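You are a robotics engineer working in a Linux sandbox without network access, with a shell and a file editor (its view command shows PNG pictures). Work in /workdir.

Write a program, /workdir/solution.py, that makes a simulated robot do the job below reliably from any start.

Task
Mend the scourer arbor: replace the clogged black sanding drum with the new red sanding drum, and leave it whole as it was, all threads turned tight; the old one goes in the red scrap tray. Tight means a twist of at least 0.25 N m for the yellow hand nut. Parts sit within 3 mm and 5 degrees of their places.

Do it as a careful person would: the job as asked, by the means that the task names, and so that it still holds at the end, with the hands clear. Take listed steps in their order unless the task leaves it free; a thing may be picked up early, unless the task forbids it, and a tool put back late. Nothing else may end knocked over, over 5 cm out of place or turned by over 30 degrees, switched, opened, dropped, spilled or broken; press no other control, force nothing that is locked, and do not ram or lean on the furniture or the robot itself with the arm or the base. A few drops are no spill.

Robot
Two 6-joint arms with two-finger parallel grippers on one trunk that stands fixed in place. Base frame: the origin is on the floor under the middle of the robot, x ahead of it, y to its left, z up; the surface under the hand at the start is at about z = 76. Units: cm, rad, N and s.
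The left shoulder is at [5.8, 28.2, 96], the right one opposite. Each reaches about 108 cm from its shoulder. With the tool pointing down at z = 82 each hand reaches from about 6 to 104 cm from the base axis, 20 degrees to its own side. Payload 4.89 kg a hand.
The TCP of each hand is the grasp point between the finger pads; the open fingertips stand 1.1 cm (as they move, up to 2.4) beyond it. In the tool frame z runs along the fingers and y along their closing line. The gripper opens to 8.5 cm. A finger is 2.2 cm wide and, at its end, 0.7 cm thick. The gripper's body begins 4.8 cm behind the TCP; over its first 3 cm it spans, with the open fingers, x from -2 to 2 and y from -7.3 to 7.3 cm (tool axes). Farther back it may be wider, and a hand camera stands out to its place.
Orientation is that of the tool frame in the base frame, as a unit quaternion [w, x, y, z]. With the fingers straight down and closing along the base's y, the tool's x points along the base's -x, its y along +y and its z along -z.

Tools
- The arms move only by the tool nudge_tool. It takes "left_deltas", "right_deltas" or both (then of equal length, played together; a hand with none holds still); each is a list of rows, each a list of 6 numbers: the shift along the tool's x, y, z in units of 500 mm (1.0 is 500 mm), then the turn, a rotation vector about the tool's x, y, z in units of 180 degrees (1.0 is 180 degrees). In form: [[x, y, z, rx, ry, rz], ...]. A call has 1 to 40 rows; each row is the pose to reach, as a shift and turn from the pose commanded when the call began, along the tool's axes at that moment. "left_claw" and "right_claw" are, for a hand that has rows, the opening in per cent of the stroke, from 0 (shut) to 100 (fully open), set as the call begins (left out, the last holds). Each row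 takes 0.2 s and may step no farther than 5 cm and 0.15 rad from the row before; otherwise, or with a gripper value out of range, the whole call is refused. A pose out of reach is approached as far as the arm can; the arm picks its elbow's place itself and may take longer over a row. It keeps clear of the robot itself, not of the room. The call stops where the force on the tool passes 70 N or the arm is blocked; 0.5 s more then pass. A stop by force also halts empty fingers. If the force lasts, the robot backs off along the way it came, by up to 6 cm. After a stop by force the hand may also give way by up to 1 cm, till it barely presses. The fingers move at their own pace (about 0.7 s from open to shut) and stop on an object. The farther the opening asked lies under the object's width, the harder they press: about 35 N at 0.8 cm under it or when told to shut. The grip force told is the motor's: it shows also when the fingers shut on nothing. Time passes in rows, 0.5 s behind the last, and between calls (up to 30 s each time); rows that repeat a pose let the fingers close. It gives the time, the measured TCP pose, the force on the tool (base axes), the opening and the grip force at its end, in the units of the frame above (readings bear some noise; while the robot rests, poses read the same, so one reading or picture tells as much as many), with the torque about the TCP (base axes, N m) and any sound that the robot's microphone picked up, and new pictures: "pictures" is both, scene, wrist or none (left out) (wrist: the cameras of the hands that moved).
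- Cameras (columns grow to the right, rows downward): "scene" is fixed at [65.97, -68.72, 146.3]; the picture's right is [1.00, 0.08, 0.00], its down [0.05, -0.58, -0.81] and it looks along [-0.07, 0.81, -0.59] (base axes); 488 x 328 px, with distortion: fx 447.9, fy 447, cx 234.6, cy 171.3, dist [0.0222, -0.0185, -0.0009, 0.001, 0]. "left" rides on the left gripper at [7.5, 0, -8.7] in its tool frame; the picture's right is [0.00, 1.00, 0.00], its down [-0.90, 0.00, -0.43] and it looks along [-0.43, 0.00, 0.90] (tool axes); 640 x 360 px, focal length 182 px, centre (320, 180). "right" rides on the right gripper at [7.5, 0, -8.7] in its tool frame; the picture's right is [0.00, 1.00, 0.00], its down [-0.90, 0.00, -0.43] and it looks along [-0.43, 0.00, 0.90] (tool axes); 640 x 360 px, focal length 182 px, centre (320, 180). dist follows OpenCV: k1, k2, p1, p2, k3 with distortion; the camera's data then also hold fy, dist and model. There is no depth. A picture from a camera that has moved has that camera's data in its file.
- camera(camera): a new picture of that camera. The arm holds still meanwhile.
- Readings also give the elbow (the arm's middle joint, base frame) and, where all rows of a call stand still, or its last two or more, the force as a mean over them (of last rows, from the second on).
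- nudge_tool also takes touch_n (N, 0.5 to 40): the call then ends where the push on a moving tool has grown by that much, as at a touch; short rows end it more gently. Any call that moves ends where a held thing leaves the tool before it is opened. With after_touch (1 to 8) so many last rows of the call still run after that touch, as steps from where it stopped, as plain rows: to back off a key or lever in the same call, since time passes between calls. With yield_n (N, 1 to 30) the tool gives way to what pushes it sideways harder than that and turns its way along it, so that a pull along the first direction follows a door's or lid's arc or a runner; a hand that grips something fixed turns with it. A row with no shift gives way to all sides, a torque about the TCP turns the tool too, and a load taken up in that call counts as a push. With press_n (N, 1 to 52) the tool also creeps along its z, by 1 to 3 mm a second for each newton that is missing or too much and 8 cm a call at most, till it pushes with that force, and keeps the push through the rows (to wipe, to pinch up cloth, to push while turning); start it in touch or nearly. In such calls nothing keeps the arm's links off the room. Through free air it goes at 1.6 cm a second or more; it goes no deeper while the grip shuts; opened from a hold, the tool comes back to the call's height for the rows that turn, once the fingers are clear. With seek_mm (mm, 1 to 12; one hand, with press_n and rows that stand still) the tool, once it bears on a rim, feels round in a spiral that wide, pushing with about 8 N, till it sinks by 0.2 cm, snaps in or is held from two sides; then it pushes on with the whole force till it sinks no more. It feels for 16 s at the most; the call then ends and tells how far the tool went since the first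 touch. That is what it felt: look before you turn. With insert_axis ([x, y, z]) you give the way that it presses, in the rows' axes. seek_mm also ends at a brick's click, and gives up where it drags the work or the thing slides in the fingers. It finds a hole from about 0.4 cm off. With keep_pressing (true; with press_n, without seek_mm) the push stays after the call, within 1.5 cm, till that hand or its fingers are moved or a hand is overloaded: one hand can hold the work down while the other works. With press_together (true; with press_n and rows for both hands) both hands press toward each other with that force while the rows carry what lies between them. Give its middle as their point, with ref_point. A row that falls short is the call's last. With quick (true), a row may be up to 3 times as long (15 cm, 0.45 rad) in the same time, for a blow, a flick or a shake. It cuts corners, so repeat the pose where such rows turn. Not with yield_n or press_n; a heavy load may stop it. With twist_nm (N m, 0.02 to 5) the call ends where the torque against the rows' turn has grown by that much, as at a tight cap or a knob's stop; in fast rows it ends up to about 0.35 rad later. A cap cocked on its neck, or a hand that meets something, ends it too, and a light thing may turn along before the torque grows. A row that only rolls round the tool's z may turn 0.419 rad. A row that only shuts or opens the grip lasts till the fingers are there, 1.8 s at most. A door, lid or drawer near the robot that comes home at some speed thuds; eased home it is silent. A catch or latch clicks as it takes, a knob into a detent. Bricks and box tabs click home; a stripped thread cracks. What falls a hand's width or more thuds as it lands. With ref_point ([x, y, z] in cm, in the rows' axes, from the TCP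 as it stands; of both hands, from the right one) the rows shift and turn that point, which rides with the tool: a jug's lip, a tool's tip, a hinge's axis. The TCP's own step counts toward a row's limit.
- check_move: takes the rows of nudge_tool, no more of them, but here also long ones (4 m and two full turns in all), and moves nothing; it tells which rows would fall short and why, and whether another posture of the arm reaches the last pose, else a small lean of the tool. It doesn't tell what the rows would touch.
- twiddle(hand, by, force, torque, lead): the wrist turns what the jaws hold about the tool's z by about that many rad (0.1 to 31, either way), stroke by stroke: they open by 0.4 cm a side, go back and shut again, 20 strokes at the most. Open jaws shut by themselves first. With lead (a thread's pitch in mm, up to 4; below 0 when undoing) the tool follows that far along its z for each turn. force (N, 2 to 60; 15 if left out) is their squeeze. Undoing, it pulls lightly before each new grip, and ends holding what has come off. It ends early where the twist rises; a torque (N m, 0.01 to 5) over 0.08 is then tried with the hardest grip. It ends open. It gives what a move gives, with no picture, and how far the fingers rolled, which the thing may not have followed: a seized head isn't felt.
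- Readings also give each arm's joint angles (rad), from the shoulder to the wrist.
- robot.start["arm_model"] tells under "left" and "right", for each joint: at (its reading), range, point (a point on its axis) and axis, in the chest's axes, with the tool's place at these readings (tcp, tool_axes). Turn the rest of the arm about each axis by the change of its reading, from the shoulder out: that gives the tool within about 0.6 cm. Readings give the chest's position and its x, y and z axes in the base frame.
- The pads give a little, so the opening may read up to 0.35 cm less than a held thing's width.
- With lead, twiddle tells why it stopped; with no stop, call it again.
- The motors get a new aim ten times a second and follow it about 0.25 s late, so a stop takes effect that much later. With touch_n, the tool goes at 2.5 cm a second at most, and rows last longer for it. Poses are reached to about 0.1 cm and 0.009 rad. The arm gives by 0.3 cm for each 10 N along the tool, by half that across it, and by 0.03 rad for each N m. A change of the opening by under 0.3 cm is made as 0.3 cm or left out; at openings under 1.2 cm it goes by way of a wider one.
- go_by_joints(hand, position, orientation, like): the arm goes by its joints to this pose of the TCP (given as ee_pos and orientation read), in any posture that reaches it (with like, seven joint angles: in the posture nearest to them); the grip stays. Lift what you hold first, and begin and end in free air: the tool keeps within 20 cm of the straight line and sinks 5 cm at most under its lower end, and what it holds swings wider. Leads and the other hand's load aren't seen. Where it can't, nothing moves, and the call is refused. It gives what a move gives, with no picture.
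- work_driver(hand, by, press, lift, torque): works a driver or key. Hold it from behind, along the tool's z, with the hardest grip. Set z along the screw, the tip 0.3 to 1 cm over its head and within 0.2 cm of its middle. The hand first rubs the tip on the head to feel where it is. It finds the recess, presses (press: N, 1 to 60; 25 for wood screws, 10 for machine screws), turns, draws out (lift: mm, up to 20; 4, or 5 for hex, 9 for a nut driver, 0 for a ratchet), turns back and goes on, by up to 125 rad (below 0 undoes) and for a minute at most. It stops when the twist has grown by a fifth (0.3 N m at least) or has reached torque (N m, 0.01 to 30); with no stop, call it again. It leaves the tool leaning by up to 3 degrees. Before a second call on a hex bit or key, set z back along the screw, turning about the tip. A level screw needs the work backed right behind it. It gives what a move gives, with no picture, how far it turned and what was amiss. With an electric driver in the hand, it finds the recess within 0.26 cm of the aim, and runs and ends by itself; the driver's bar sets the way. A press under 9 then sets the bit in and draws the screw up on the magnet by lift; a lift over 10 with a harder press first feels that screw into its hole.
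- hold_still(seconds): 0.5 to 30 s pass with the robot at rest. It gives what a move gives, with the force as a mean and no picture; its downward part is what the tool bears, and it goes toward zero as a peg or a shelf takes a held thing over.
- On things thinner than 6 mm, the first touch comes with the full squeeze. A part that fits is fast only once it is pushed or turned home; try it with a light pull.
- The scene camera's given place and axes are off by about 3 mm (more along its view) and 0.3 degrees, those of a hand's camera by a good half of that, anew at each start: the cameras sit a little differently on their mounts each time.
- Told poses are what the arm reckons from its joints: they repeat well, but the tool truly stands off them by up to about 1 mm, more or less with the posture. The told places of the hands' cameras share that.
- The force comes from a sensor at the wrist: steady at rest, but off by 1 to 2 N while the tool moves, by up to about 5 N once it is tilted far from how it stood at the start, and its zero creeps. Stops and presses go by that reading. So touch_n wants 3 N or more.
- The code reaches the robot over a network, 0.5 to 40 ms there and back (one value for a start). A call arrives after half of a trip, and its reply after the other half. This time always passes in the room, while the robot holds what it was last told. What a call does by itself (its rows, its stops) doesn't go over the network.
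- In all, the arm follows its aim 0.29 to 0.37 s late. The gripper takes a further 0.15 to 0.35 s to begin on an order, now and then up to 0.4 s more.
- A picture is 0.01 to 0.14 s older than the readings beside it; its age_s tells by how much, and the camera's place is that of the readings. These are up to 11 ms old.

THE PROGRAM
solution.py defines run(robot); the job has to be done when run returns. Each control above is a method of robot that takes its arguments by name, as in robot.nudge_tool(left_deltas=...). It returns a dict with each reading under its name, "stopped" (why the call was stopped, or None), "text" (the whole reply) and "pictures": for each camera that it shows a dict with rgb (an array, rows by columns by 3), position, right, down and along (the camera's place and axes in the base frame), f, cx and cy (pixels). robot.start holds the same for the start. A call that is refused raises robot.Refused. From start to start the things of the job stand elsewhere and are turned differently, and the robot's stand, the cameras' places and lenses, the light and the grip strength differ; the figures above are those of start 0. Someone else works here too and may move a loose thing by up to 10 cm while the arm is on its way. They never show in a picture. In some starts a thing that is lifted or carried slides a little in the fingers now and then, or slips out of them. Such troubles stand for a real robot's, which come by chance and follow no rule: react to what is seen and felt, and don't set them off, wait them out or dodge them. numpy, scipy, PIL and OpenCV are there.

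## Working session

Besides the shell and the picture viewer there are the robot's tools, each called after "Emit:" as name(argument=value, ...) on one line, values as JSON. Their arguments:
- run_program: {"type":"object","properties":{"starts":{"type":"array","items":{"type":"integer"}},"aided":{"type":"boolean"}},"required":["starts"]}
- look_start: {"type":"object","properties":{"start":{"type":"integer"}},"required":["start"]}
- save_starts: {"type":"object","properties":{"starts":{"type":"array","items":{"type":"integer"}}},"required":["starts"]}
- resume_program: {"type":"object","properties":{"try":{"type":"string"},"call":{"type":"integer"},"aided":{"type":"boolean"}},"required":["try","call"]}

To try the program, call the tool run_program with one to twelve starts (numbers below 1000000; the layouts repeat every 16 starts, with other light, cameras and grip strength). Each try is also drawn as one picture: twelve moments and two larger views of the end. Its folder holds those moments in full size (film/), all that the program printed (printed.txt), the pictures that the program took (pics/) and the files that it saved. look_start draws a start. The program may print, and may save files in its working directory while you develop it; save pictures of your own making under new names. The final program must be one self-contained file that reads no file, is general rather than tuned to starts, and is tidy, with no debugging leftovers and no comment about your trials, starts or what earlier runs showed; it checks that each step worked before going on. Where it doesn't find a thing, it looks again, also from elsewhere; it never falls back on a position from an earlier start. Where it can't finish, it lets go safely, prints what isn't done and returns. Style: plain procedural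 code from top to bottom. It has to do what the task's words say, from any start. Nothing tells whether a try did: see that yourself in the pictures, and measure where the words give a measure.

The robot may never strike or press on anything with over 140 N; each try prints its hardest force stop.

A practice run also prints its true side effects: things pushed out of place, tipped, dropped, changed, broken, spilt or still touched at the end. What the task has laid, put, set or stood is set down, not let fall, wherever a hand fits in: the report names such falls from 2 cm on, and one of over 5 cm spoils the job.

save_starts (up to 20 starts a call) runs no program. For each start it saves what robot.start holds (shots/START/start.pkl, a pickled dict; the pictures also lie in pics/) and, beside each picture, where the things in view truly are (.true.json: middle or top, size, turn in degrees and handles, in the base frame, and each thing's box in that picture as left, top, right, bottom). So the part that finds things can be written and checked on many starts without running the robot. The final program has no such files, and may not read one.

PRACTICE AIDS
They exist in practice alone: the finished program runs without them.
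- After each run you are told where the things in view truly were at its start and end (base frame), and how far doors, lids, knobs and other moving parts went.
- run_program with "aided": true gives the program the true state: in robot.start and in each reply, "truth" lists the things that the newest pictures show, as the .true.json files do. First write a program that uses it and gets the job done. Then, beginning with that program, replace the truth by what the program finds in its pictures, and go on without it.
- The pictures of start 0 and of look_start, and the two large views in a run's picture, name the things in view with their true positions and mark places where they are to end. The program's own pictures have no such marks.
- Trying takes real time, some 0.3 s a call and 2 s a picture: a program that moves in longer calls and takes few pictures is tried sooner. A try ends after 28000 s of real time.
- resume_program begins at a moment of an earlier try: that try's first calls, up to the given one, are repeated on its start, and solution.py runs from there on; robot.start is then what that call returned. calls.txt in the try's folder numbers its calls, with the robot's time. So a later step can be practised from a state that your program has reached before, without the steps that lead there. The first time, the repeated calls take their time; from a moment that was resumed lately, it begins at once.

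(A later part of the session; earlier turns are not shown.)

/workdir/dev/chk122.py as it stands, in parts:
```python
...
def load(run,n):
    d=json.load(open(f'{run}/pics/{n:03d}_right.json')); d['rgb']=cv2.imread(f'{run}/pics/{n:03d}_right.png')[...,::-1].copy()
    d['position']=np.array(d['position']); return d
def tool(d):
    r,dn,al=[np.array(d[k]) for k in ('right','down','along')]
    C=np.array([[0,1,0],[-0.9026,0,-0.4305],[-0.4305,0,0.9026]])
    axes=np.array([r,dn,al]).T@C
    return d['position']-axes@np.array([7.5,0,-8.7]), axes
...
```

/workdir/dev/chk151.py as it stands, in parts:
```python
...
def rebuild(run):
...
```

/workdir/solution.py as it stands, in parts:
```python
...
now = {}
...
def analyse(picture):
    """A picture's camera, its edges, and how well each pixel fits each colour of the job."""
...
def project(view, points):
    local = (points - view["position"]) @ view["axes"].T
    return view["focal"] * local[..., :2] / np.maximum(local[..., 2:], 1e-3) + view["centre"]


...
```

Emit:
run_program(starts=[168,169,170,171,172,173,174,175,176,177,178,179])

```text
start 168: the program ran to its end; ended at 1006 s after 365 calls; force stops 0; side effects: none; picture: runs/050_start168/film.png
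truly, at the start (base frame, cm): new red sanding drum middle [60.2, -5.8, 77.5], turned -180.0 degrees; arbor spacer middle [66.0, 4.0, 83.2], turned -90.0 degrees; blue sanding drum middle [66.0, 4.0, 85.0], turned -90.0 degrees; felt bob middle [66.0, 4.0, 88.4], turned -90.0 degrees; arbor flange middle [66.0, 4.0, 89.9], turned -90.0 degrees; yellow hand nut middle [66.0, 4.0, 91.3], turned -90.0 degrees; clogged black sanding drum middle [66.0, 4.0, 81.1], turned -90.0 degrees; red scrap tray top [56.0, 29.0, 76.4], turned -90.0 degrees; red scrap tray middle [56.0, 29.0, 77.5], turned -90.0 degrees; low carton front flap middle [86.2, -21.0, 81.9], turned to -60.0 degrees (shut 0.0, open 150.0)
truly, at the end (base frame, cm): new red sanding drum middle [66.0, 4.0, 81.1], turned 179.0 degrees; arbor spacer middle [66.0, 4.0, 83.2], turned -91.0 degrees; blue sanding drum middle [66.0, 4.0, 85.0], turned -90.0 degrees; felt bob middle [66.0, 4.0, 88.4], turned -90.0 degrees; arbor flange middle [66.0, 4.0, 89.9], turned -90.0 degrees; yellow hand nut middle [66.0, 4.0, 91.3], turned -55.0 degrees; clogged black sanding drum middle [55.5, 29.5, 77.9], turned -90.0 degrees; red scrap tray top [55.8, 29.0, 76.4], turned -90.0 degrees; low carton left flap middle [96.5, -6.5, 91.4], turned to 110.0 degrees (shut 0.0, open 150.0); low carton front flap middle [86.2, -21.0, 81.9], turned to -60.0 degrees (shut 0.0, open 150.0); arbor leaflet middle [93.1, 15.3, 89.3], turned -47.0 degrees
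truly, parts that move: low carton front flap turns from 0 (shut) to 150 (open) degrees: -60 at the start, -60 to -60 on the way, -60 at the end; low carton left flap turns from 0 (shut) to 150 (open) degrees: 110 at the start, 110 to 110 on the way, 110 at the end; low carton right flap turns from 0 (shut) to 150 (open) degrees: 176 at the start, 176 to 176 on the way, 176 at the end; low carton back flap turns from 0 (shut) to 150 (open) degrees: 125 at the start, 125 to 125 on the way, 125 at the end
Done: the arbor is whole, its nut bears 0.34 N m, and the old drum is in the tray.

start 169: the program ran to its end; ended at 1027 s after 345 calls; force stops 0; side effects: none; picture: runs/050_start169/film.png
truly, at the start (base frame, cm): new red sanding drum middle [66.0, -17.2, 77.5], turned 111.0 degrees; blue sanding drum middle [61.0, -1.0, 85.0], turned -90.0 degrees; felt bob middle [61.0, -1.0, 88.4], turned -90.0 degrees; arbor flange middle [61.0, -1.0, 89.9], turned -90.0 degrees; yellow hand nut middle [61.0, -1.0, 91.3], turned -90.0 degrees; clogged black sanding drum middle [61.0, -1.0, 81.1], turned -90.0 degrees; red scrap tray top [51.0, 24.0, 76.4], turned -90.0 degrees; red scrap tray middle [51.0, 24.0, 77.5], turned -90.0 degrees
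truly, at the end (base frame, cm): new red sanding drum middle [61.0, -1.0, 81.1], turned 111.0 degrees; blue sanding drum middle [61.0, -1.0, 85.0], turned -92.0 degrees; felt bob middle [61.0, -1.0, 88.4], turned -96.0 degrees; arbor flange middle [61.0, -1.0, 89.9], turned -91.0 degrees; yellow hand nut middle [61.0, -1.0, 91.3], turned -64.0 degrees; clogged black sanding drum middle [50.8, 24.5, 77.9], turned -90.0 degrees; red scrap tray top [51.0, 24.0, 76.4], turned -90.0 degrees; low carton left flap middle [91.5, -11.5, 91.4], turned to 110.0 degrees (shut 0.0, open 150.0); low carton front flap middle [81.2, -26.0, 81.9], turned to -60.0 degrees (shut 0.0, open 150.0)
truly, parts that move: low carton left flap turns from 0 (shut) to 150 (open) degrees: 110 at the start, 110 to 110 on the way, 110 at the end; low carton front flap turns from 0 (shut) to 150 (open) degrees: -60 at the start, -60 to -60 on the way, -60 at the end; low carton right flap turns from 0 (shut) to 150 (open) degrees: 176 at the start, 176 to 176 on the way, 176 at the end; low carton back flap turns from 0 (shut) to 150 (open) degrees: 125 at the start, 125 to 125 on the way, 125 at the end
Done: the arbor is whole, its nut bears 0.41 N m, and the old drum is in the tray.

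start 170: the program ran to its end; ended at 1091 s after 361 calls; force stops 0; side effects: none; picture: runs/050_start170/film.png
truly, at the start (base frame, cm): new red sanding drum middle [60.8, -23.7, 77.5], turned -155.0 degrees; blue sanding drum middle [66.0, -1.0, 85.0], turned -90.0 degrees; felt bob middle [66.0, -1.0, 88.4], turned -90.0 degrees; arbor flange middle [66.0, -1.0, 89.9], turned -90.0 degrees; yellow hand nut middle [66.0, -1.0, 91.3], turned -90.0 degrees; clogged black sanding drum middle [66.0, -1.0, 81.1], turned -90.0 degrees; red scrap tray top [56.0, 24.0, 76.4], turned -90.0 degrees; red scrap tray middle [56.0, 24.0, 77.5], turned -90.0 degrees
truly, at the end (base frame, cm): new red sanding drum middle [66.0, -1.0, 81.1], turned -162.0 degrees; blue sanding drum middle [66.0, -1.0, 85.0], turned -88.0 degrees; felt bob middle [66.0, -1.0, 88.4], turned -85.0 degrees; arbor flange middle [66.0, -1.0, 89.9], turned -91.0 degrees; yellow hand nut middle [66.0, -1.0, 91.3], turned -50.0 degrees; clogged black sanding drum middle [55.8, 24.5, 77.9], turned -89.0 degrees; red scrap tray top [55.9, 24.0, 76.4], turned -90.0 degrees; low carton left flap middle [96.5, -11.5, 91.4], turned to 110.0 degrees (shut 0.0, open 150.0); low carton front flap middle [86.2, -26.0, 81.9], turned to -60.0 degrees (shut 0.0, open 150.0); arbor leaflet middle [92.9, 11.5, 89.3], turned -46.0 degrees
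truly, parts that move: low carton left flap turns from 0 (shut) to 150 (open) degrees: 110 at the start, 110 to 110 on the way, 110 at the end; low carton front flap turns from 0 (shut) to 150 (open) degrees: -60 at the start, -60 to -60 on the way, -60 at the end; low carton right flap turns from 0 (shut) to 150 (open) degrees: 176 at the start, 176 to 176 on the way, 176 at the end; low carton back flap turns from 0 (shut) to 150 (open) degrees: 125 at the start, 125 to 125 on the way, 125 at the end
The upper spacer: it slipped out of the fingers. Looking again.
Done: the arbor is whole, its nut bears 0.36 N m, and the old drum is in the tray.

start 171: the program ran to its end; ended at 1043 s after 353 calls; force stops 0; side effects: none; picture: runs/050_start171/film.png
truly, at the start (base frame, cm): new red sanding drum middle [46.0, -23.6, 77.5], turned 18.0 degrees; blue sanding drum middle [56.0, -1.0, 85.0], turned -90.0 degrees; felt bob middle [56.0, -1.0, 88.4], turned -90.0 degrees; arbor flange middle [56.0, -1.0, 89.9], turned -90.0 degrees; yellow hand nut middle [56.0, -1.0, 91.3], turned -90.0 degrees; clogged black sanding drum middle [56.0, -1.0, 81.1], turned -90.0 degrees; red scrap tray top [46.0, 24.0, 76.4], turned -90.0 degrees; low carton front flap middle [76.2, -26.0, 81.9], turned to -60.0 degrees (shut 0.0, open 150.0); red scrap tray middle [46.0, 24.0, 77.5], turned -90.0 degrees; low carton left flap middle [86.5, -11.5, 91.4], turned to 110.0 degrees (shut 0.0, open 150.0)
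truly, at the end (base frame, cm): new red sanding drum middle [56.0, -1.0, 81.1], turned 16.0 degrees; blue sanding drum middle [56.0, -1.0, 85.0], turned -90.0 degrees; felt bob middle [56.0, -1.0, 88.4], turned -90.0 degrees; arbor flange middle [56.0, -1.0, 89.9], turned -90.0 degrees; yellow hand nut middle [56.0, -1.0, 91.3], turned -47.0 degrees; clogged black sanding drum middle [46.0, 24.5, 77.9], turned -90.0 degrees; red scrap tray top [46.0, 24.0, 76.4], turned -90.0 degrees; low carton left flap middle [86.5, -11.5, 91.4], turned to 110.0 degrees (shut 0.0, open 150.0); low carton front flap middle [76.2, -26.0, 81.9], turned to -60.0 degrees (shut 0.0, open 150.0)
truly, parts that move: low carton front flap turns from 0 (shut) to 150 (open) degrees: -60 at the start, -60 to -60 on the way, -60 at the end; low carton left flap turns from 0 (shut) to 150 (open) degrees: 110 at the start, 110 to 110 on the way, 110 at the end; low carton right flap turns from 0 (shut) to 150 (open) degrees: 176 at the start, 176 to 176 on the way, 176 at the end; low carton back flap turns from 0 (shut) to 150 (open) degrees: 125 at the start, 125 to 125 on the way, 125 at the end
Done: the arbor is whole, its nut bears 0.34 N m, and the old drum is in the tray.

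start 172: the program ran to its end; ended at 1048 s after 356 calls; force stops 0; side effects: none; picture: runs/050_start172/film.png
truly, at the start (base frame, cm): new red sanding drum middle [65.8, -25.3, 77.5], turned 100.0 degrees; blue sanding drum middle [71.0, 4.0, 85.0], turned -90.0 degrees; felt bob middle [71.0, 4.0, 88.4], turned -90.0 degrees; arbor flange middle [71.0, 4.0, 89.9], turned -90.0 degrees; yellow hand nut middle [71.0, 4.0, 91.3], turned -90.0 degrees; clogged black sanding drum middle [71.0, 4.0, 81.1], turned -90.0 degrees; red scrap tray top [61.0, 29.0, 76.4], turned -90.0 degrees; red scrap tray middle [61.0, 29.0, 77.5], turned -90.0 degrees; low carton front flap middle [91.2, -21.0, 81.9], turned to -60.0 degrees (shut 0.0, open 150.0)
truly, at the end (base frame, cm): new red sanding drum middle [71.0, 4.0, 81.1], turned 99.0 degrees; blue sanding drum middle [71.0, 4.0, 85.0], turned -89.0 degrees; felt bob middle [71.0, 4.0, 88.4], turned -90.0 degrees; arbor flange middle [71.0, 4.0, 89.9], turned -90.0 degrees; yellow hand nut middle [71.0, 4.0, 91.3], turned -89.0 degrees; clogged black sanding drum middle [60.8, 29.5, 77.9], turned -90.0 degrees; red scrap tray top [61.0, 29.0, 76.4], turned -90.0 degrees; low carton left flap middle [101.5, -6.5, 91.4], turned to 110.0 degrees (shut 0.0, open 150.0); low carton front flap middle [91.2, -21.0, 81.9], turned to -60.0 degrees (shut 0.0, open 150.0)
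truly, parts that move: low carton front flap turns from 0 (shut) to 150 (open) degrees: -60 at the start, -60 to -60 on the way, -60 at the end; low carton left flap turns from 0 (shut) to 150 (open) degrees: 110 at the start, 110 to 110 on the way, 110 at the end; low carton right flap turns from 0 (shut) to 150 (open) degrees: 176 at the start, 176 to 176 on the way, 176 at the end; low carton back flap turns from 0 (shut) to 150 (open) degrees: 125 at the start, 125 to 125 on the way, 125 at the end
Done: the arbor is whole, its nut bears 0.43 N m, and the old drum is in the tray.

start 173: the program ran to its end; ended at 1112 s after 397 calls; force stops 0; side effects: none; picture: runs/050_start173/film.png
truly, at the start (base frame, cm): new red sanding drum middle [62.7, -26.1, 77.5], turned -79.0 degrees; arbor spacer middle [56.0, -1.0, 83.2], turned -90.0 degrees; blue sanding drum middle [56.0, -1.0, 85.0], turned -90.0 degrees; felt bob middle [56.0, -1.0, 88.4], turned -90.0 degrees; arbor flange middle [56.0, -1.0, 89.9], turned -90.0 degrees; yellow hand nut middle [56.0, -1.0, 91.3], turned -90.0 degrees; clogged black sanding drum middle [56.0, -1.0, 81.1], turned -90.0 degrees; red scrap tray top [46.0, 24.0, 76.4], turned -90.0 degrees; red scrap tray middle [46.0, 24.0, 77.5], turned -90.0 degrees; arbor leaflet middle [85.9, 12.3, 89.3], turned -63.0 degrees; low carton front flap middle [76.2, -26.0, 81.9], turned to -60.0 degrees (shut 0.0, open 150.0); low carton left flap middle [86.5, -11.5, 91.4], turned to 110.0 degrees (shut 0.0, open 150.0)
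truly, at the end (base frame, cm): new red sanding drum middle [56.0, -1.0, 81.1], turned -78.0 degrees; arbor spacer middle [56.0, -1.0, 83.2], turned -90.0 degrees; blue sanding drum middle [56.0, -1.0, 85.0], turned -90.0 degrees; felt bob middle [56.0, -1.0, 88.4], turned -92.0 degrees; arbor flange middle [56.0, -1.0, 89.9], turned -91.0 degrees; yellow hand nut middle [56.0, -1.0, 91.3], turned -56.0 degrees; clogged black sanding drum middle [46.0, 24.5, 77.9], turned -90.0 degrees; red scrap tray top [46.0, 24.0, 76.4], turned -90.0 degrees; low carton left flap middle [86.5, -11.5, 91.4], turned to 110.0 degrees (shut 0.0, open 150.0); low carton front flap middle [76.2, -26.0, 81.9], turned to -60.0 degrees (shut 0.0, open 150.0)
truly, parts that move: low carton front flap turns from 0 (shut) to 150 (open) degrees: -60 at the start, -60 to -60 on the way, -60 at the end; low carton left flap turns from 0 (shut) to 150 (open) degrees: 110 at the start, 110 to 110 on the way, 110 at the end; low carton right flap turns from 0 (shut) to 150 (open) degrees: 176 at the start, 176 to 176 on the way, 176 at the end; low carton back flap turns from 0 (shut) to 150 (open) degrees: 125 at the start, 125 to 125 on the way, 125 at the end
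The flange: the fingers did not close on it. Looking again.
Done: the arbor is whole, its nut bears 0.40 N m, and the old drum is in the tray.

start 174: the program ran to its end; ended at 1073 s after 376 calls; force stops 0; side effects: none; picture: runs/050_start174/film.png
truly, at the start (base frame, cm): new red sanding drum middle [44.3, -17.0, 77.5], turned 145.0 degrees; blue sanding drum middle [46.0, -1.0, 85.0], turned -90.0 degrees; felt bob middle [46.0, -1.0, 88.4], turned -90.0 degrees; arbor flange middle [46.0, -1.0, 89.9], turned -90.0 degrees; yellow hand nut middle [46.0, -1.0, 91.3], turned -90.0 degrees; clogged black sanding drum middle [46.0, -1.0, 81.1], turned -90.0 degrees; red scrap tray top [36.0, 24.0, 76.4], turned -90.0 degrees; low carton left flap middle [76.5, -11.5, 91.4], turned to 110.0 degrees (shut 0.0, open 150.0); low carton front flap middle [66.2, -26.0, 81.9], turned to -60.0 degrees (shut 0.0, open 150.0); arbor leaflet middle [74.7, 11.2, 89.3], turned -55.0 degrees; red scrap tray middle [36.0, 24.0, 77.5], turned -90.0 degrees
truly, at the end (base frame, cm): new red sanding drum middle [46.0, -1.0, 81.1], turned 144.0 degrees; blue sanding drum middle [46.0, -1.0, 85.0], turned -106.0 degrees; felt bob middle [46.0, -1.0, 88.4], turned -91.0 degrees; arbor flange middle [46.0, -1.0, 89.9], turned -89.0 degrees; yellow hand nut middle [46.0, -1.0, 91.3], turned -49.0 degrees; clogged black sanding drum middle [36.1, 24.6, 77.9], turned -90.0 degrees; red scrap tray top [36.0, 24.0, 76.4], turned -90.0 degrees; low carton left flap middle [76.5, -11.5, 91.4], turned to 110.0 degrees (shut 0.0, open 150.0); low carton front flap middle [66.2, -26.0, 81.9], turned to -60.0 degrees (shut 0.0, open 150.0)
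truly, parts that move: low carton left flap turns from 0 (shut) to 150 (open) degrees: 110 at the start, 110 to 110 on the way, 110 at the end; low carton front flap turns from 0 (shut) to 150 (open) degrees: -60 at the start, -60 to -60 on the way, -60 at the end; low carton right flap turns from 0 (shut) to 150 (open) degrees: 176 at the start, 176 to 176 on the way, 176 at the end; low carton back flap turns from 0 (shut) to 150 (open) degrees: 125 at the start, 125 to 125 on the way, 125 at the end
Done: the arbor is whole, its nut bears 0.36 N m, and the old drum is in the tray.

start 175: the program ran to its end; ended at 1053 s after 355 calls; force stops 0; side effects: none; picture: runs/050_start175/film.png
truly, at the start (base frame, cm): new red sanding drum middle [50.0, -13.5, 77.5], turned 140.0 degrees; blue sanding drum middle [61.0, -1.0, 85.0], turned -90.0 degrees; felt bob middle [61.0, -1.0, 88.4], turned -90.0 degrees; arbor flange middle [61.0, -1.0, 89.9], turned -90.0 degrees; yellow hand nut middle [61.0, -1.0, 91.3], turned -90.0 degrees; clogged black sanding drum middle [61.0, -1.0, 81.1], turned -90.0 degrees; red scrap tray top [51.0, 24.0, 76.4], turned -90.0 degrees; red scrap tray middle [51.0, 24.0, 77.5], turned -90.0 degrees; low carton front flap middle [81.2, -26.0, 81.9], turned to -60.0 degrees (shut 0.0, open 150.0)
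truly, at the end (base frame, cm): new red sanding drum middle [61.0, -1.0, 81.1], turned 139.0 degrees; blue sanding drum middle [61.0, -1.0, 85.0], turned -89.0 degrees; felt bob middle [61.0, -1.0, 88.4], turned -90.0 degrees; arbor flange middle [61.0, -1.0, 89.9], turned -90.0 degrees; yellow hand nut middle [61.0, -1.0, 91.3], turned -63.0 degrees; clogged black sanding drum middle [51.0, 24.4, 77.9], turned -90.0 degrees; red scrap tray top [51.0, 24.0, 76.4], turned -90.0 degrees; low carton left flap middle [91.5, -11.5, 91.4], turned to 110.0 degrees (shut 0.0, open 150.0); low carton front flap middle [81.2, -26.0, 81.9], turned to -60.0 degrees (shut 0.0, open 150.0)
truly, parts that move: low carton front flap turns from 0 (shut) to 150 (open) degrees: -60 at the start, -60 to -60 on the way, -60 at the end; low carton left flap turns from 0 (shut) to 150 (open) degrees: 110 at the start, 110 to 110 on the way, 110 at the end; low carton right flap turns from 0 (shut) to 150 (open) degrees: 176 at the start, 176 to 176 on the way, 176 at the end; low carton back flap turns from 0 (shut) to 150 (open) degrees: 125 at the start, 125 to 125 on the way, 125 at the end
Done: the arbor is whole, its nut bears 0.41 N m, and the old drum is in the tray.

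start 176: the program ran to its end; ended at 1266 s after 502 calls; force stops 0; side effects: none; picture: runs/050_start176/film.png
truly, at the start (base frame, cm): new red sanding drum middle [57.1, -12.9, 77.5], turned 39.0 degrees; blue sanding drum middle [61.0, -1.0, 85.0], turned -90.0 degrees; felt bob middle [61.0, -1.0, 88.4], turned -90.0 degrees; arbor flange middle [61.0, -1.0, 89.9], turned -90.0 degrees; yellow hand nut middle [61.0, -1.0, 91.3], turned -90.0 degrees; clogged black sanding drum middle [61.0, -1.0, 81.1], turned -90.0 degrees; red scrap tray top [51.0, 24.0, 76.4], turned -90.0 degrees; red scrap tray middle [51.0, 24.0, 77.5], turned -90.0 degrees
truly, at the end (base frame, cm): new red sanding drum middle [61.0, -1.0, 81.1], turned 41.0 degrees; blue sanding drum middle [61.0, -1.0, 85.0], turned -92.0 degrees; felt bob middle [61.0, -1.0, 88.4], turned -78.0 degrees; arbor flange middle [61.0, -1.0, 89.9], turned -96.0 degrees; yellow hand nut middle [61.0, -1.0, 91.3], turned -45.0 degrees; clogged black sanding drum middle [51.2, 24.5, 77.9], turned -91.0 degrees; red scrap tray top [51.1, 24.0, 76.4], turned -90.0 degrees; low carton left flap middle [91.5, -11.5, 91.4], turned to 110.0 degrees (shut 0.0, open 150.0); low carton front flap middle [81.2, -26.0, 81.9], turned to -60.0 degrees (shut 0.0, open 150.0)
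truly, parts that move: low carton left flap turns from 0 (shut) to 150 (open) degrees: 110 at the start, 110 to 110 on the way, 110 at the end; low carton front flap turns from 0 (shut) to 150 (open) degrees: -60 at the start, -60 to -60 on the way, -60 at the end; low carton right flap turns from 0 (shut) to 150 (open) degrees: 176 at the start, 176 to 176 on the way, 176 at the end; low carton back flap turns from 0 (shut) to 150 (open) degrees: 125 at the start, 125 to 125 on the way, 125 at the end
The lower spacer: it is not where it was seen. Looking again.
The lower spacer: it slipped out of the fingers. Looking again.
The felt bob: it slipped out of the fingers. Looking again.
Done: the arbor is whole, its nut bears 0.33 N m, and the old drum is in the tray.

start 177: the program ran to its end; ended at 1118 s after 382 calls; force stops 0; side effects: none; picture: runs/050_start177/film.png
truly, at the start (base frame, cm): new red sanding drum middle [64.6, -15.4, 77.5], turned 142.0 degrees; blue sanding drum middle [76.0, 4.0, 85.0], turned -90.0 degrees; felt bob middle [76.0, 4.0, 88.4], turned -90.0 degrees; arbor flange middle [76.0, 4.0, 89.9], turned -90.0 degrees; yellow hand nut middle [76.0, 4.0, 91.3], turned -90.0 degrees; clogged black sanding drum middle [76.0, 4.0, 81.1], turned -90.0 degrees; red scrap tray top [66.0, 29.0, 76.4], turned -90.0 degrees
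truly, at the end (base frame, cm): new red sanding drum middle [76.0, 4.0, 81.1], turned 141.0 degrees; blue sanding drum middle [76.0, 4.0, 85.0], turned -119.0 degrees; felt bob middle [76.0, 4.0, 88.4], turned -91.0 degrees; arbor flange middle [76.0, 3.9, 89.9], turned -89.0 degrees; yellow hand nut middle [76.0, 4.0, 91.3], turned -61.0 degrees; clogged black sanding drum middle [66.0, 29.8, 77.9], turned -91.0 degrees; red scrap tray top [66.0, 29.0, 76.4], turned -90.0 degrees; low carton left flap middle [106.5, -6.5, 91.4], turned to 110.0 degrees (shut 0.0, open 150.0); low carton front flap middle [96.2, -21.0, 81.9], turned to -60.0 degrees (shut 0.0, open 150.0)
truly, parts that move: low carton left flap turns from 0 (shut) to 150 (open) degrees: 110 at the start, 110 to 110 on the way, 110 at the end; low carton front flap turns from 0 (shut) to 150 (open) degrees: -60 at the start, -60 to -60 on the way, -60 at the end; low carton right flap turns from 0 (shut) to 150 (open) degrees: 176 at the start, 176 to 176 on the way, 176 at the end; low carton back flap turns from 0 (shut) to 150 (open) degrees: 125 at the start, 125 to 125 on the way, 125 at the end
Done: the arbor is whole, its nut bears 0.39 N m, and the old drum is in the tray.

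start 178: the program ran to its end; ended at 1028 s after 339 calls; force stops 0; side effects: none; picture: runs/050_start178/film.png
truly, at the start (base frame, cm): new red sanding drum middle [72.1, -14.5, 77.5], turned -123.0 degrees; arbor spacer middle [66.0, -1.0, 83.2], turned -90.0 degrees; blue sanding drum middle [66.0, -1.0, 85.0], turned -90.0 degrees; felt bob middle [66.0, -1.0, 88.4], turned -90.0 degrees; arbor flange middle [66.0, -1.0, 89.9], turned -90.0 degrees; yellow hand nut middle [66.0, -1.0, 91.3], turned -90.0 degrees; clogged black sanding drum middle [66.0, -1.0, 81.1], turned -90.0 degrees; red scrap tray top [56.0, 24.0, 76.4], turned -90.0 degrees; red scrap tray middle [56.0, 24.0, 77.5], turned -90.0 degrees; arbor leaflet middle [95.4, 16.5, 89.3], turned -53.0 degrees
truly, at the end (base frame, cm): new red sanding drum middle [66.0, -1.0, 81.1], turned -121.0 degrees; arbor spacer middle [66.0, -1.0, 83.2], turned -91.0 degrees; blue sanding drum middle [66.0, -1.0, 85.0], turned -91.0 degrees; felt bob middle [66.0, -1.0, 88.4], turned -95.0 degrees; arbor flange middle [66.0, -1.0, 89.9], turned -90.0 degrees; yellow hand nut middle [66.0, -1.0, 91.3], turned -64.0 degrees; clogged black sanding drum middle [55.7, 24.5, 77.9], turned -90.0 degrees; red scrap tray top [55.9, 24.0, 76.4], turned -90.0 degrees; low carton left flap middle [96.5, -11.5, 91.4], turned to 110.0 degrees (shut 0.0, open 150.0); low carton front flap middle [86.2, -26.0, 81.9], turned to -60.0 degrees (shut 0.0, open 150.0)
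truly, parts that move: low carton front flap turns from 0 (shut) to 150 (open) degrees: -60 at the start, -60 to -60 on the way, -60 at the end; low carton left flap turns from 0 (shut) to 150 (open) degrees: 110 at the start, 110 to 110 on the way, 110 at the end; low carton right flap turns from 0 (shut) to 150 (open) degrees: 176 at the start, 176 to 176 on the way, 176 at the end; low carton back flap turns from 0 (shut) to 150 (open) degrees: 125 at the start, 125 to 125 on the way, 125 at the end
Done: the arbor is whole, its nut bears 0.40 N m, and the old drum is in the tray.

start 179: the program ran to its end; ended at 691 s after 258 calls; force stops 0; side effects: none; picture: runs/050_start179/film.png
truly, at the start (base frame, cm): new red sanding drum middle [61.6, -23.6, 77.5], turned -95.0 degrees; blue sanding drum middle [56.0, -1.0, 85.0], turned -90.0 degrees; felt bob middle [56.0, -1.0, 88.4], turned -90.0 degrees; arbor flange middle [56.0, -1.0, 89.9], turned -90.0 degrees; yellow hand nut middle [56.0, -1.0, 91.3], turned -90.0 degrees; clogged black sanding drum middle [56.0, -1.0, 81.1], turned -90.0 degrees; red scrap tray top [46.0, 24.0, 76.4], turned -90.0 degrees; low carton front flap middle [76.2, -26.0, 81.9], turned to -60.0 degrees (shut 0.0, open 150.0); low carton right flap middle [86.5, -44.5, 86.2], turned to 176.0 degrees (shut 0.0, open 150.0); low carton left flap middle [86.5, -11.5, 91.4], turned to 110.0 degrees (shut 0.0, open 150.0); red scrap tray middle [46.0, 24.0, 77.5], turned -90.0 degrees; low carton middle [86.5, -26.0, 80.7], turned -90.0 degrees; tipped sole middle [49.7, -64.2, 86.7], turned -34.0 degrees; tipped sole middle [55.3, -68.0, 86.1], turned -75.0 degrees
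truly, at the end (base frame, cm): new red sanding drum middle [56.0, -1.0, 81.1], turned -103.0 degrees; arbor spacer middle [56.0, -1.0, 83.2], turned -91.0 degrees; blue sanding drum middle [17.7, -4.1, 7.0], turned -89.0 degrees; arbor spacer middle [59.0, 12.0, 76.6], turned -90.0 degrees; felt bob middle [45.1, 9.0, 77.0], turned -90.0 degrees; arbor flange middle [45.1, -11.0, 76.5], turned -90.0 degrees; yellow hand nut middle [54.1, -16.1, 76.9], turned -14.0 degrees; clogged black sanding drum middle [46.0, 24.5, 77.9], turned -90.0 degrees; red scrap tray top [46.0, 24.0, 76.4], turned -90.0 degrees; red scrap tray middle [46.0, 24.0, 77.5], turned -90.0 degrees
truly, parts that move: low carton front flap turns from 0 (shut) to 150 (open) degrees: -60 at the start, -60 to -60 on the way, -60 at the end; low carton right flap turns from 0 (shut) to 150 (open) degrees: 176 at the start, 176 to 176 on the way, 176 at the end; low carton left flap turns from 0 (shut) to 150 (open) degrees: 110 at the start, 110 to 110 on the way, 110 at the end; low carton back flap turns from 0 (shut) to 150 (open) degrees: 125 at the start, 125 to 125 on the way, 125 at the end
The blue drum: it slipped out of the fingers. Looking again.
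Stopped: the blue drum was not found. Not done: fit the blue drum; fit the upper spacer; fit the felt bob; fit the flange; fit the nut; see that the old drum is in the tray.
```

```bash
cd /workdir && cmp solution.py dev/main_v11.py && cmp solution.py runs/050_start179/solution.py && echo same && python3 - <<'E'
import sys, glob, numpy as np, cv2
sys.path.insert(0,'dev'); import main as M
from chk122 import load, tool
from chk151 import rebuild
np.set_printoptions(precision=1, suppress=True, linewidth=200)
run='runs/050_start179'; ns=rebuild(run); A=M.now['arbor']
for n in ns[-9:-4]: t,ax=tool(load(run,n)); print('pic',n,'tcp',t-A,'z',ax[:,2])
print(open(run+'/calls.txt').read().split('\n')[-26:-11])
top=np.hstack([load(run,n)['rgb'][:260,100:540] for n in (ns[-6],ns[-5],ns[-1])])
ims=[]
for s in range(168,180):
    r=f'runs/050_start{s}'; k=rebuild(r); d=load(r,k[-1] if s!=179 else k[-5]); q=M.project(M.analyse(d),M.now['arbor']+M.UP*8).astype(int)
    c=cv2.resize(d['rgb'][q[1]-75:q[1]+45,q[0]-45:q[0]+175],(220,120)); c=np.ascontiguousarray(c); cv2.putText(c,str(s),(2,12),0,0.45,(0,255,0),1); ims.append(c)
cv2.imwrite('pics/s179.png',np.vstack([top,np.hstack(ims[:6]),np.hstack(ims[6:])])[...,::-1])
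E
```

```text
same
pic 261 tcp [ -3.9 -10.1  32. ] z [ 0.  0. -1.]
pic 264 tcp [-14.5  -1.8   7. ] z [ 0.   0.7 -0.7]
pic 269 tcp [-14.8  -1.7   2.5] z [-0.   0.7 -0.7]
pic 271 tcp [-14.8  -1.7   4. ] z [-0.   0.7 -0.7]
pic 278 tcp [ -3.9 -10.1  32. ] z [ 0. -0. -1.]
['234 653.6 s nudge_tool', '235 653.6 s camera', '236 654.7 s nudge_tool', '237 657.6 s nudge_tool', '238 660.6 s nudge_tool', '239 660.6 s camera', '240 662.3 s nudge_tool', '241 662.3 s camera', '242 664.0 s nudge_tool', '243 666.0 s hold_still', '244 668.0 s hold_still', '245 669.6 s nudge_tool', '246 673.2 s nudge_tool', '247 675.2 s nudge_tool', '248 675.2 s camera']
```

View /workdir/pics/s179.png

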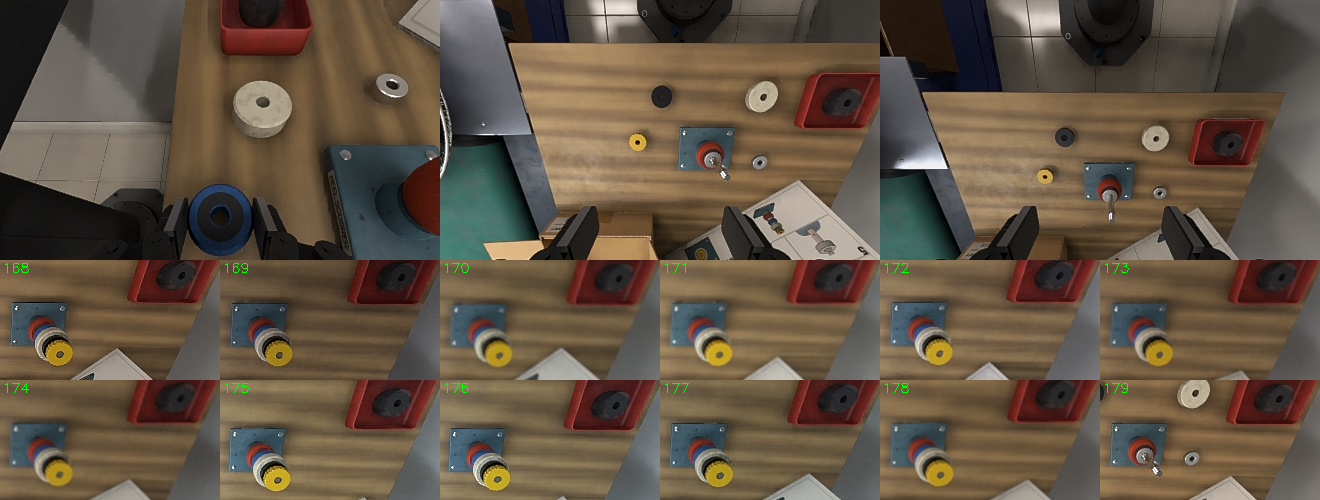

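```bash
cd /workdir && cat > dev/stat_scatter.py <<'E'
import glob,re,numpy as np
rows=[]
for f in sorted(glob.glob('runs/0[2-4]*/trace.txt')):
    L=open(f).read().split('\n')
    for i,l in enumerate(L):
        if 'left the tool' not in l: continue
        m=re.search(r"\] \[ *(-?[\d.]+) +(-?[\d.]+) +(-?[\d.]+) *\] F",l)
        if not m: continue
        p=np.array([float(x) for x in m.groups()])
        s=next((x for x in L[i:] if re.match(r" *\d+ survey",x)),None)
        if s is None: continue
        name=re.match(r" *\d+ survey (.*?) rod",s).group(1)
        q=re.search(r"'%s': \((-?[\d.]+), (-?[\d.]+)\)"%name,s)
        end='rod' if 'rod None' not in s else 'LOST' if not q else np.array([float(x) for x in q.groups()])
        rows.append((p[2],f[5:-10],name,p[:2],end))
for z,r,name,p,e in sorted(rows,key=lambda r:r[0]):
    print(f"z {z:4.1f} {name:12s} at {p.round().astype(int)} ->",e if isinstance(e,str) else f"{(e-p).round().astype(int)} d {np.linalg.norm(e-p):.0f}",r[4:])
E
python3 dev/stat_scatter.py
```

```text
z  2.2 new drum     at [ -6 -23] -> [-5  3] d 6 start122
z  2.2 new drum     at [  7 -25] -> [ 0 13] d 13 start93
z  2.2 new drum     at [ -8 -22] -> [-5  4] d 6 start129
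z  2.2 felt bob     at [-13  -5] -> rod start122
z  2.2 new drum     at [-11 -20] -> [9 5] d 11 start97
z  2.2 new drum     at [ -5 -23] -> [0 0] d 1 start122
z  2.2 new drum     at [ -5 -29] -> [10  7] d 12 start60
z  2.3 felt bob     at [-11 -10] -> rod start122
z  2.3 new drum     at [-11 -19] -> [17 35] d 39 start97
z  2.4 new drum     at [-11 -21] -> rod start122
z  2.5 new drum     at [-11 -13] -> rod start79
z  2.5 new drum     at [-11 -20] -> rod start122
z  2.5 new drum     at [ -4 -14] -> rod start112
z  2.6 blue drum    at [-14  -2] -> rod start122
z  2.6 blue drum    at [  3 -22] -> rod start122
z  2.6 new drum     at [ 4 14] -> [-14 -25] d 28 start97
z  2.9 new drum     at [ -5 -23] -> [0 1] d 1 start122
z  3.2 felt bob     at [ -7 -13] -> [0 0] d 0 start112
z  3.3 upper spacer at [-6 -6] -> [0 1] d 1 start97
z  3.3 upper spacer at [-6 -6] -> [0 1] d 1 start97
z  3.4 upper spacer at [-6 -5] -> [1 1] d 1 start97
z  3.4 upper spacer at [-6 -5] -> [ 6 31] d 31 start97
z  3.9 new drum     at [ -8 -22] -> [0 1] d 1 start129
z  4.3 nut          at [ -2 -15] -> [0 0] d 0 start70
z  4.8 new drum     at [ -5 -23] -> [0 1] d 1 start122
z  5.8 new drum     at [0 0] -> rod start81
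z  6.8 felt bob     at [-12  -9] -> [0 0] d 0 start113
z  6.9 felt bob     at [-14  -4] -> [0 0] d 0 start86
z  6.9 new drum     at [  6 -11] -> [0 0] d 0 start113
z  7.8 nut          at [ -6 -14] -> [ 5 -3] d 6 start53
z  8.2 felt bob     at [-12   2] -> [0 0] d 0 start41
z 10.0 blue drum    at [ -1 -15] -> [7 3] d 8 start126
z 10.1 blue drum    at [ 0 -1] -> rod start81
z 12.2 blue drum    at [-10 -10] -> LOST start38
z 13.1 felt bob     at [0 0] -> rod start69
z 13.1 felt bob     at [ 0 -1] -> rod start32
z 13.2 felt bob     at [0 0] -> rod start113
z 13.2 felt bob     at [0 0] -> rod start84
z 13.4 felt bob     at [0 0] -> rod start129
z 13.5 felt bob     at [0 0] -> rod start45
z 13.5 felt bob     at [0 0] -> rod start83
z 13.5 felt bob     at [0 0] -> rod start76
z 13.5 felt bob     at [0 0] -> rod start51
z 13.5 felt bob     at [0 0] -> rod start78
z 13.6 felt bob     at [0 0] -> rod start65
z 13.6 felt bob     at [0 0] -> rod start71
z 13.6 felt bob     at [0 0] -> rod start100
z 13.6 felt bob     at [0 0] -> rod start56
z 13.6 felt bob     at [0 0] -> rod start58
z 13.7 felt bob     at [0 0] -> [ 3 13] d 13 start126
z 13.7 felt bob     at [0 0] -> [-11 -10] d 15 start122
z 13.7 felt bob     at [0 0] -> [ -2 -21] d 21 start112
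z 13.7 felt bob     at [0 0] -> [-11 -10] d 15 start67
z 13.7 felt bob     at [0 0] -> [-10  -9] d 13 start97
z 13.7 felt bob     at [0 0] -> [-10  -9] d 13 start129
z 13.8 felt bob     at [0 0] -> [-10  -9] d 13 start129
z 13.8 felt bob     at [0 0] -> [-10 -10] d 14 start97
z 13.8 felt bob     at [0 0] -> [-11 -10] d 15 start60
z 15.1 lower spacer at [  4 -23] -> [0 1] d 1 start65
z 15.3 felt bob     at [ -1 -15] -> [0 0] d 0 start126
z 15.9 upper spacer at [0 0] -> rod start61
z 16.3 blue drum    at [-14   0] -> [ 1 -5] d 5 start122
z 16.4 blue drum    at [-15  -1] -> [ 0 -2] d 2 start50
z 16.4 flange       at [-11 -10] -> [1 0] d 1 start51
z 17.2 upper spacer at [-9  8] -> [-2 -1] d 2 start93
z 18.3 flange       at [-11 -10] -> [4 1] d 4 start59
z 19.1 blue drum    at [-14  -2] -> [-2 -7] d 7 start76
z 19.3 flange       at [0 0] -> rod start73
z 19.7 flange       at [0 0] -> rod start78
z 20.0 upper spacer at [ -3 -15] -> [-2  6] d 6 start32
z 20.7 blue drum    at [-10   0] -> [ 2 -9] d 9 start45
z 21.1 upper spacer at [-11  10] -> [ 2 -2] d 3 start93
z 21.4 lower spacer at [ -6 -23] -> LOST start90
z 21.5 upper spacer at [-10  -5] -> [-3 -2] d 4 start48
```

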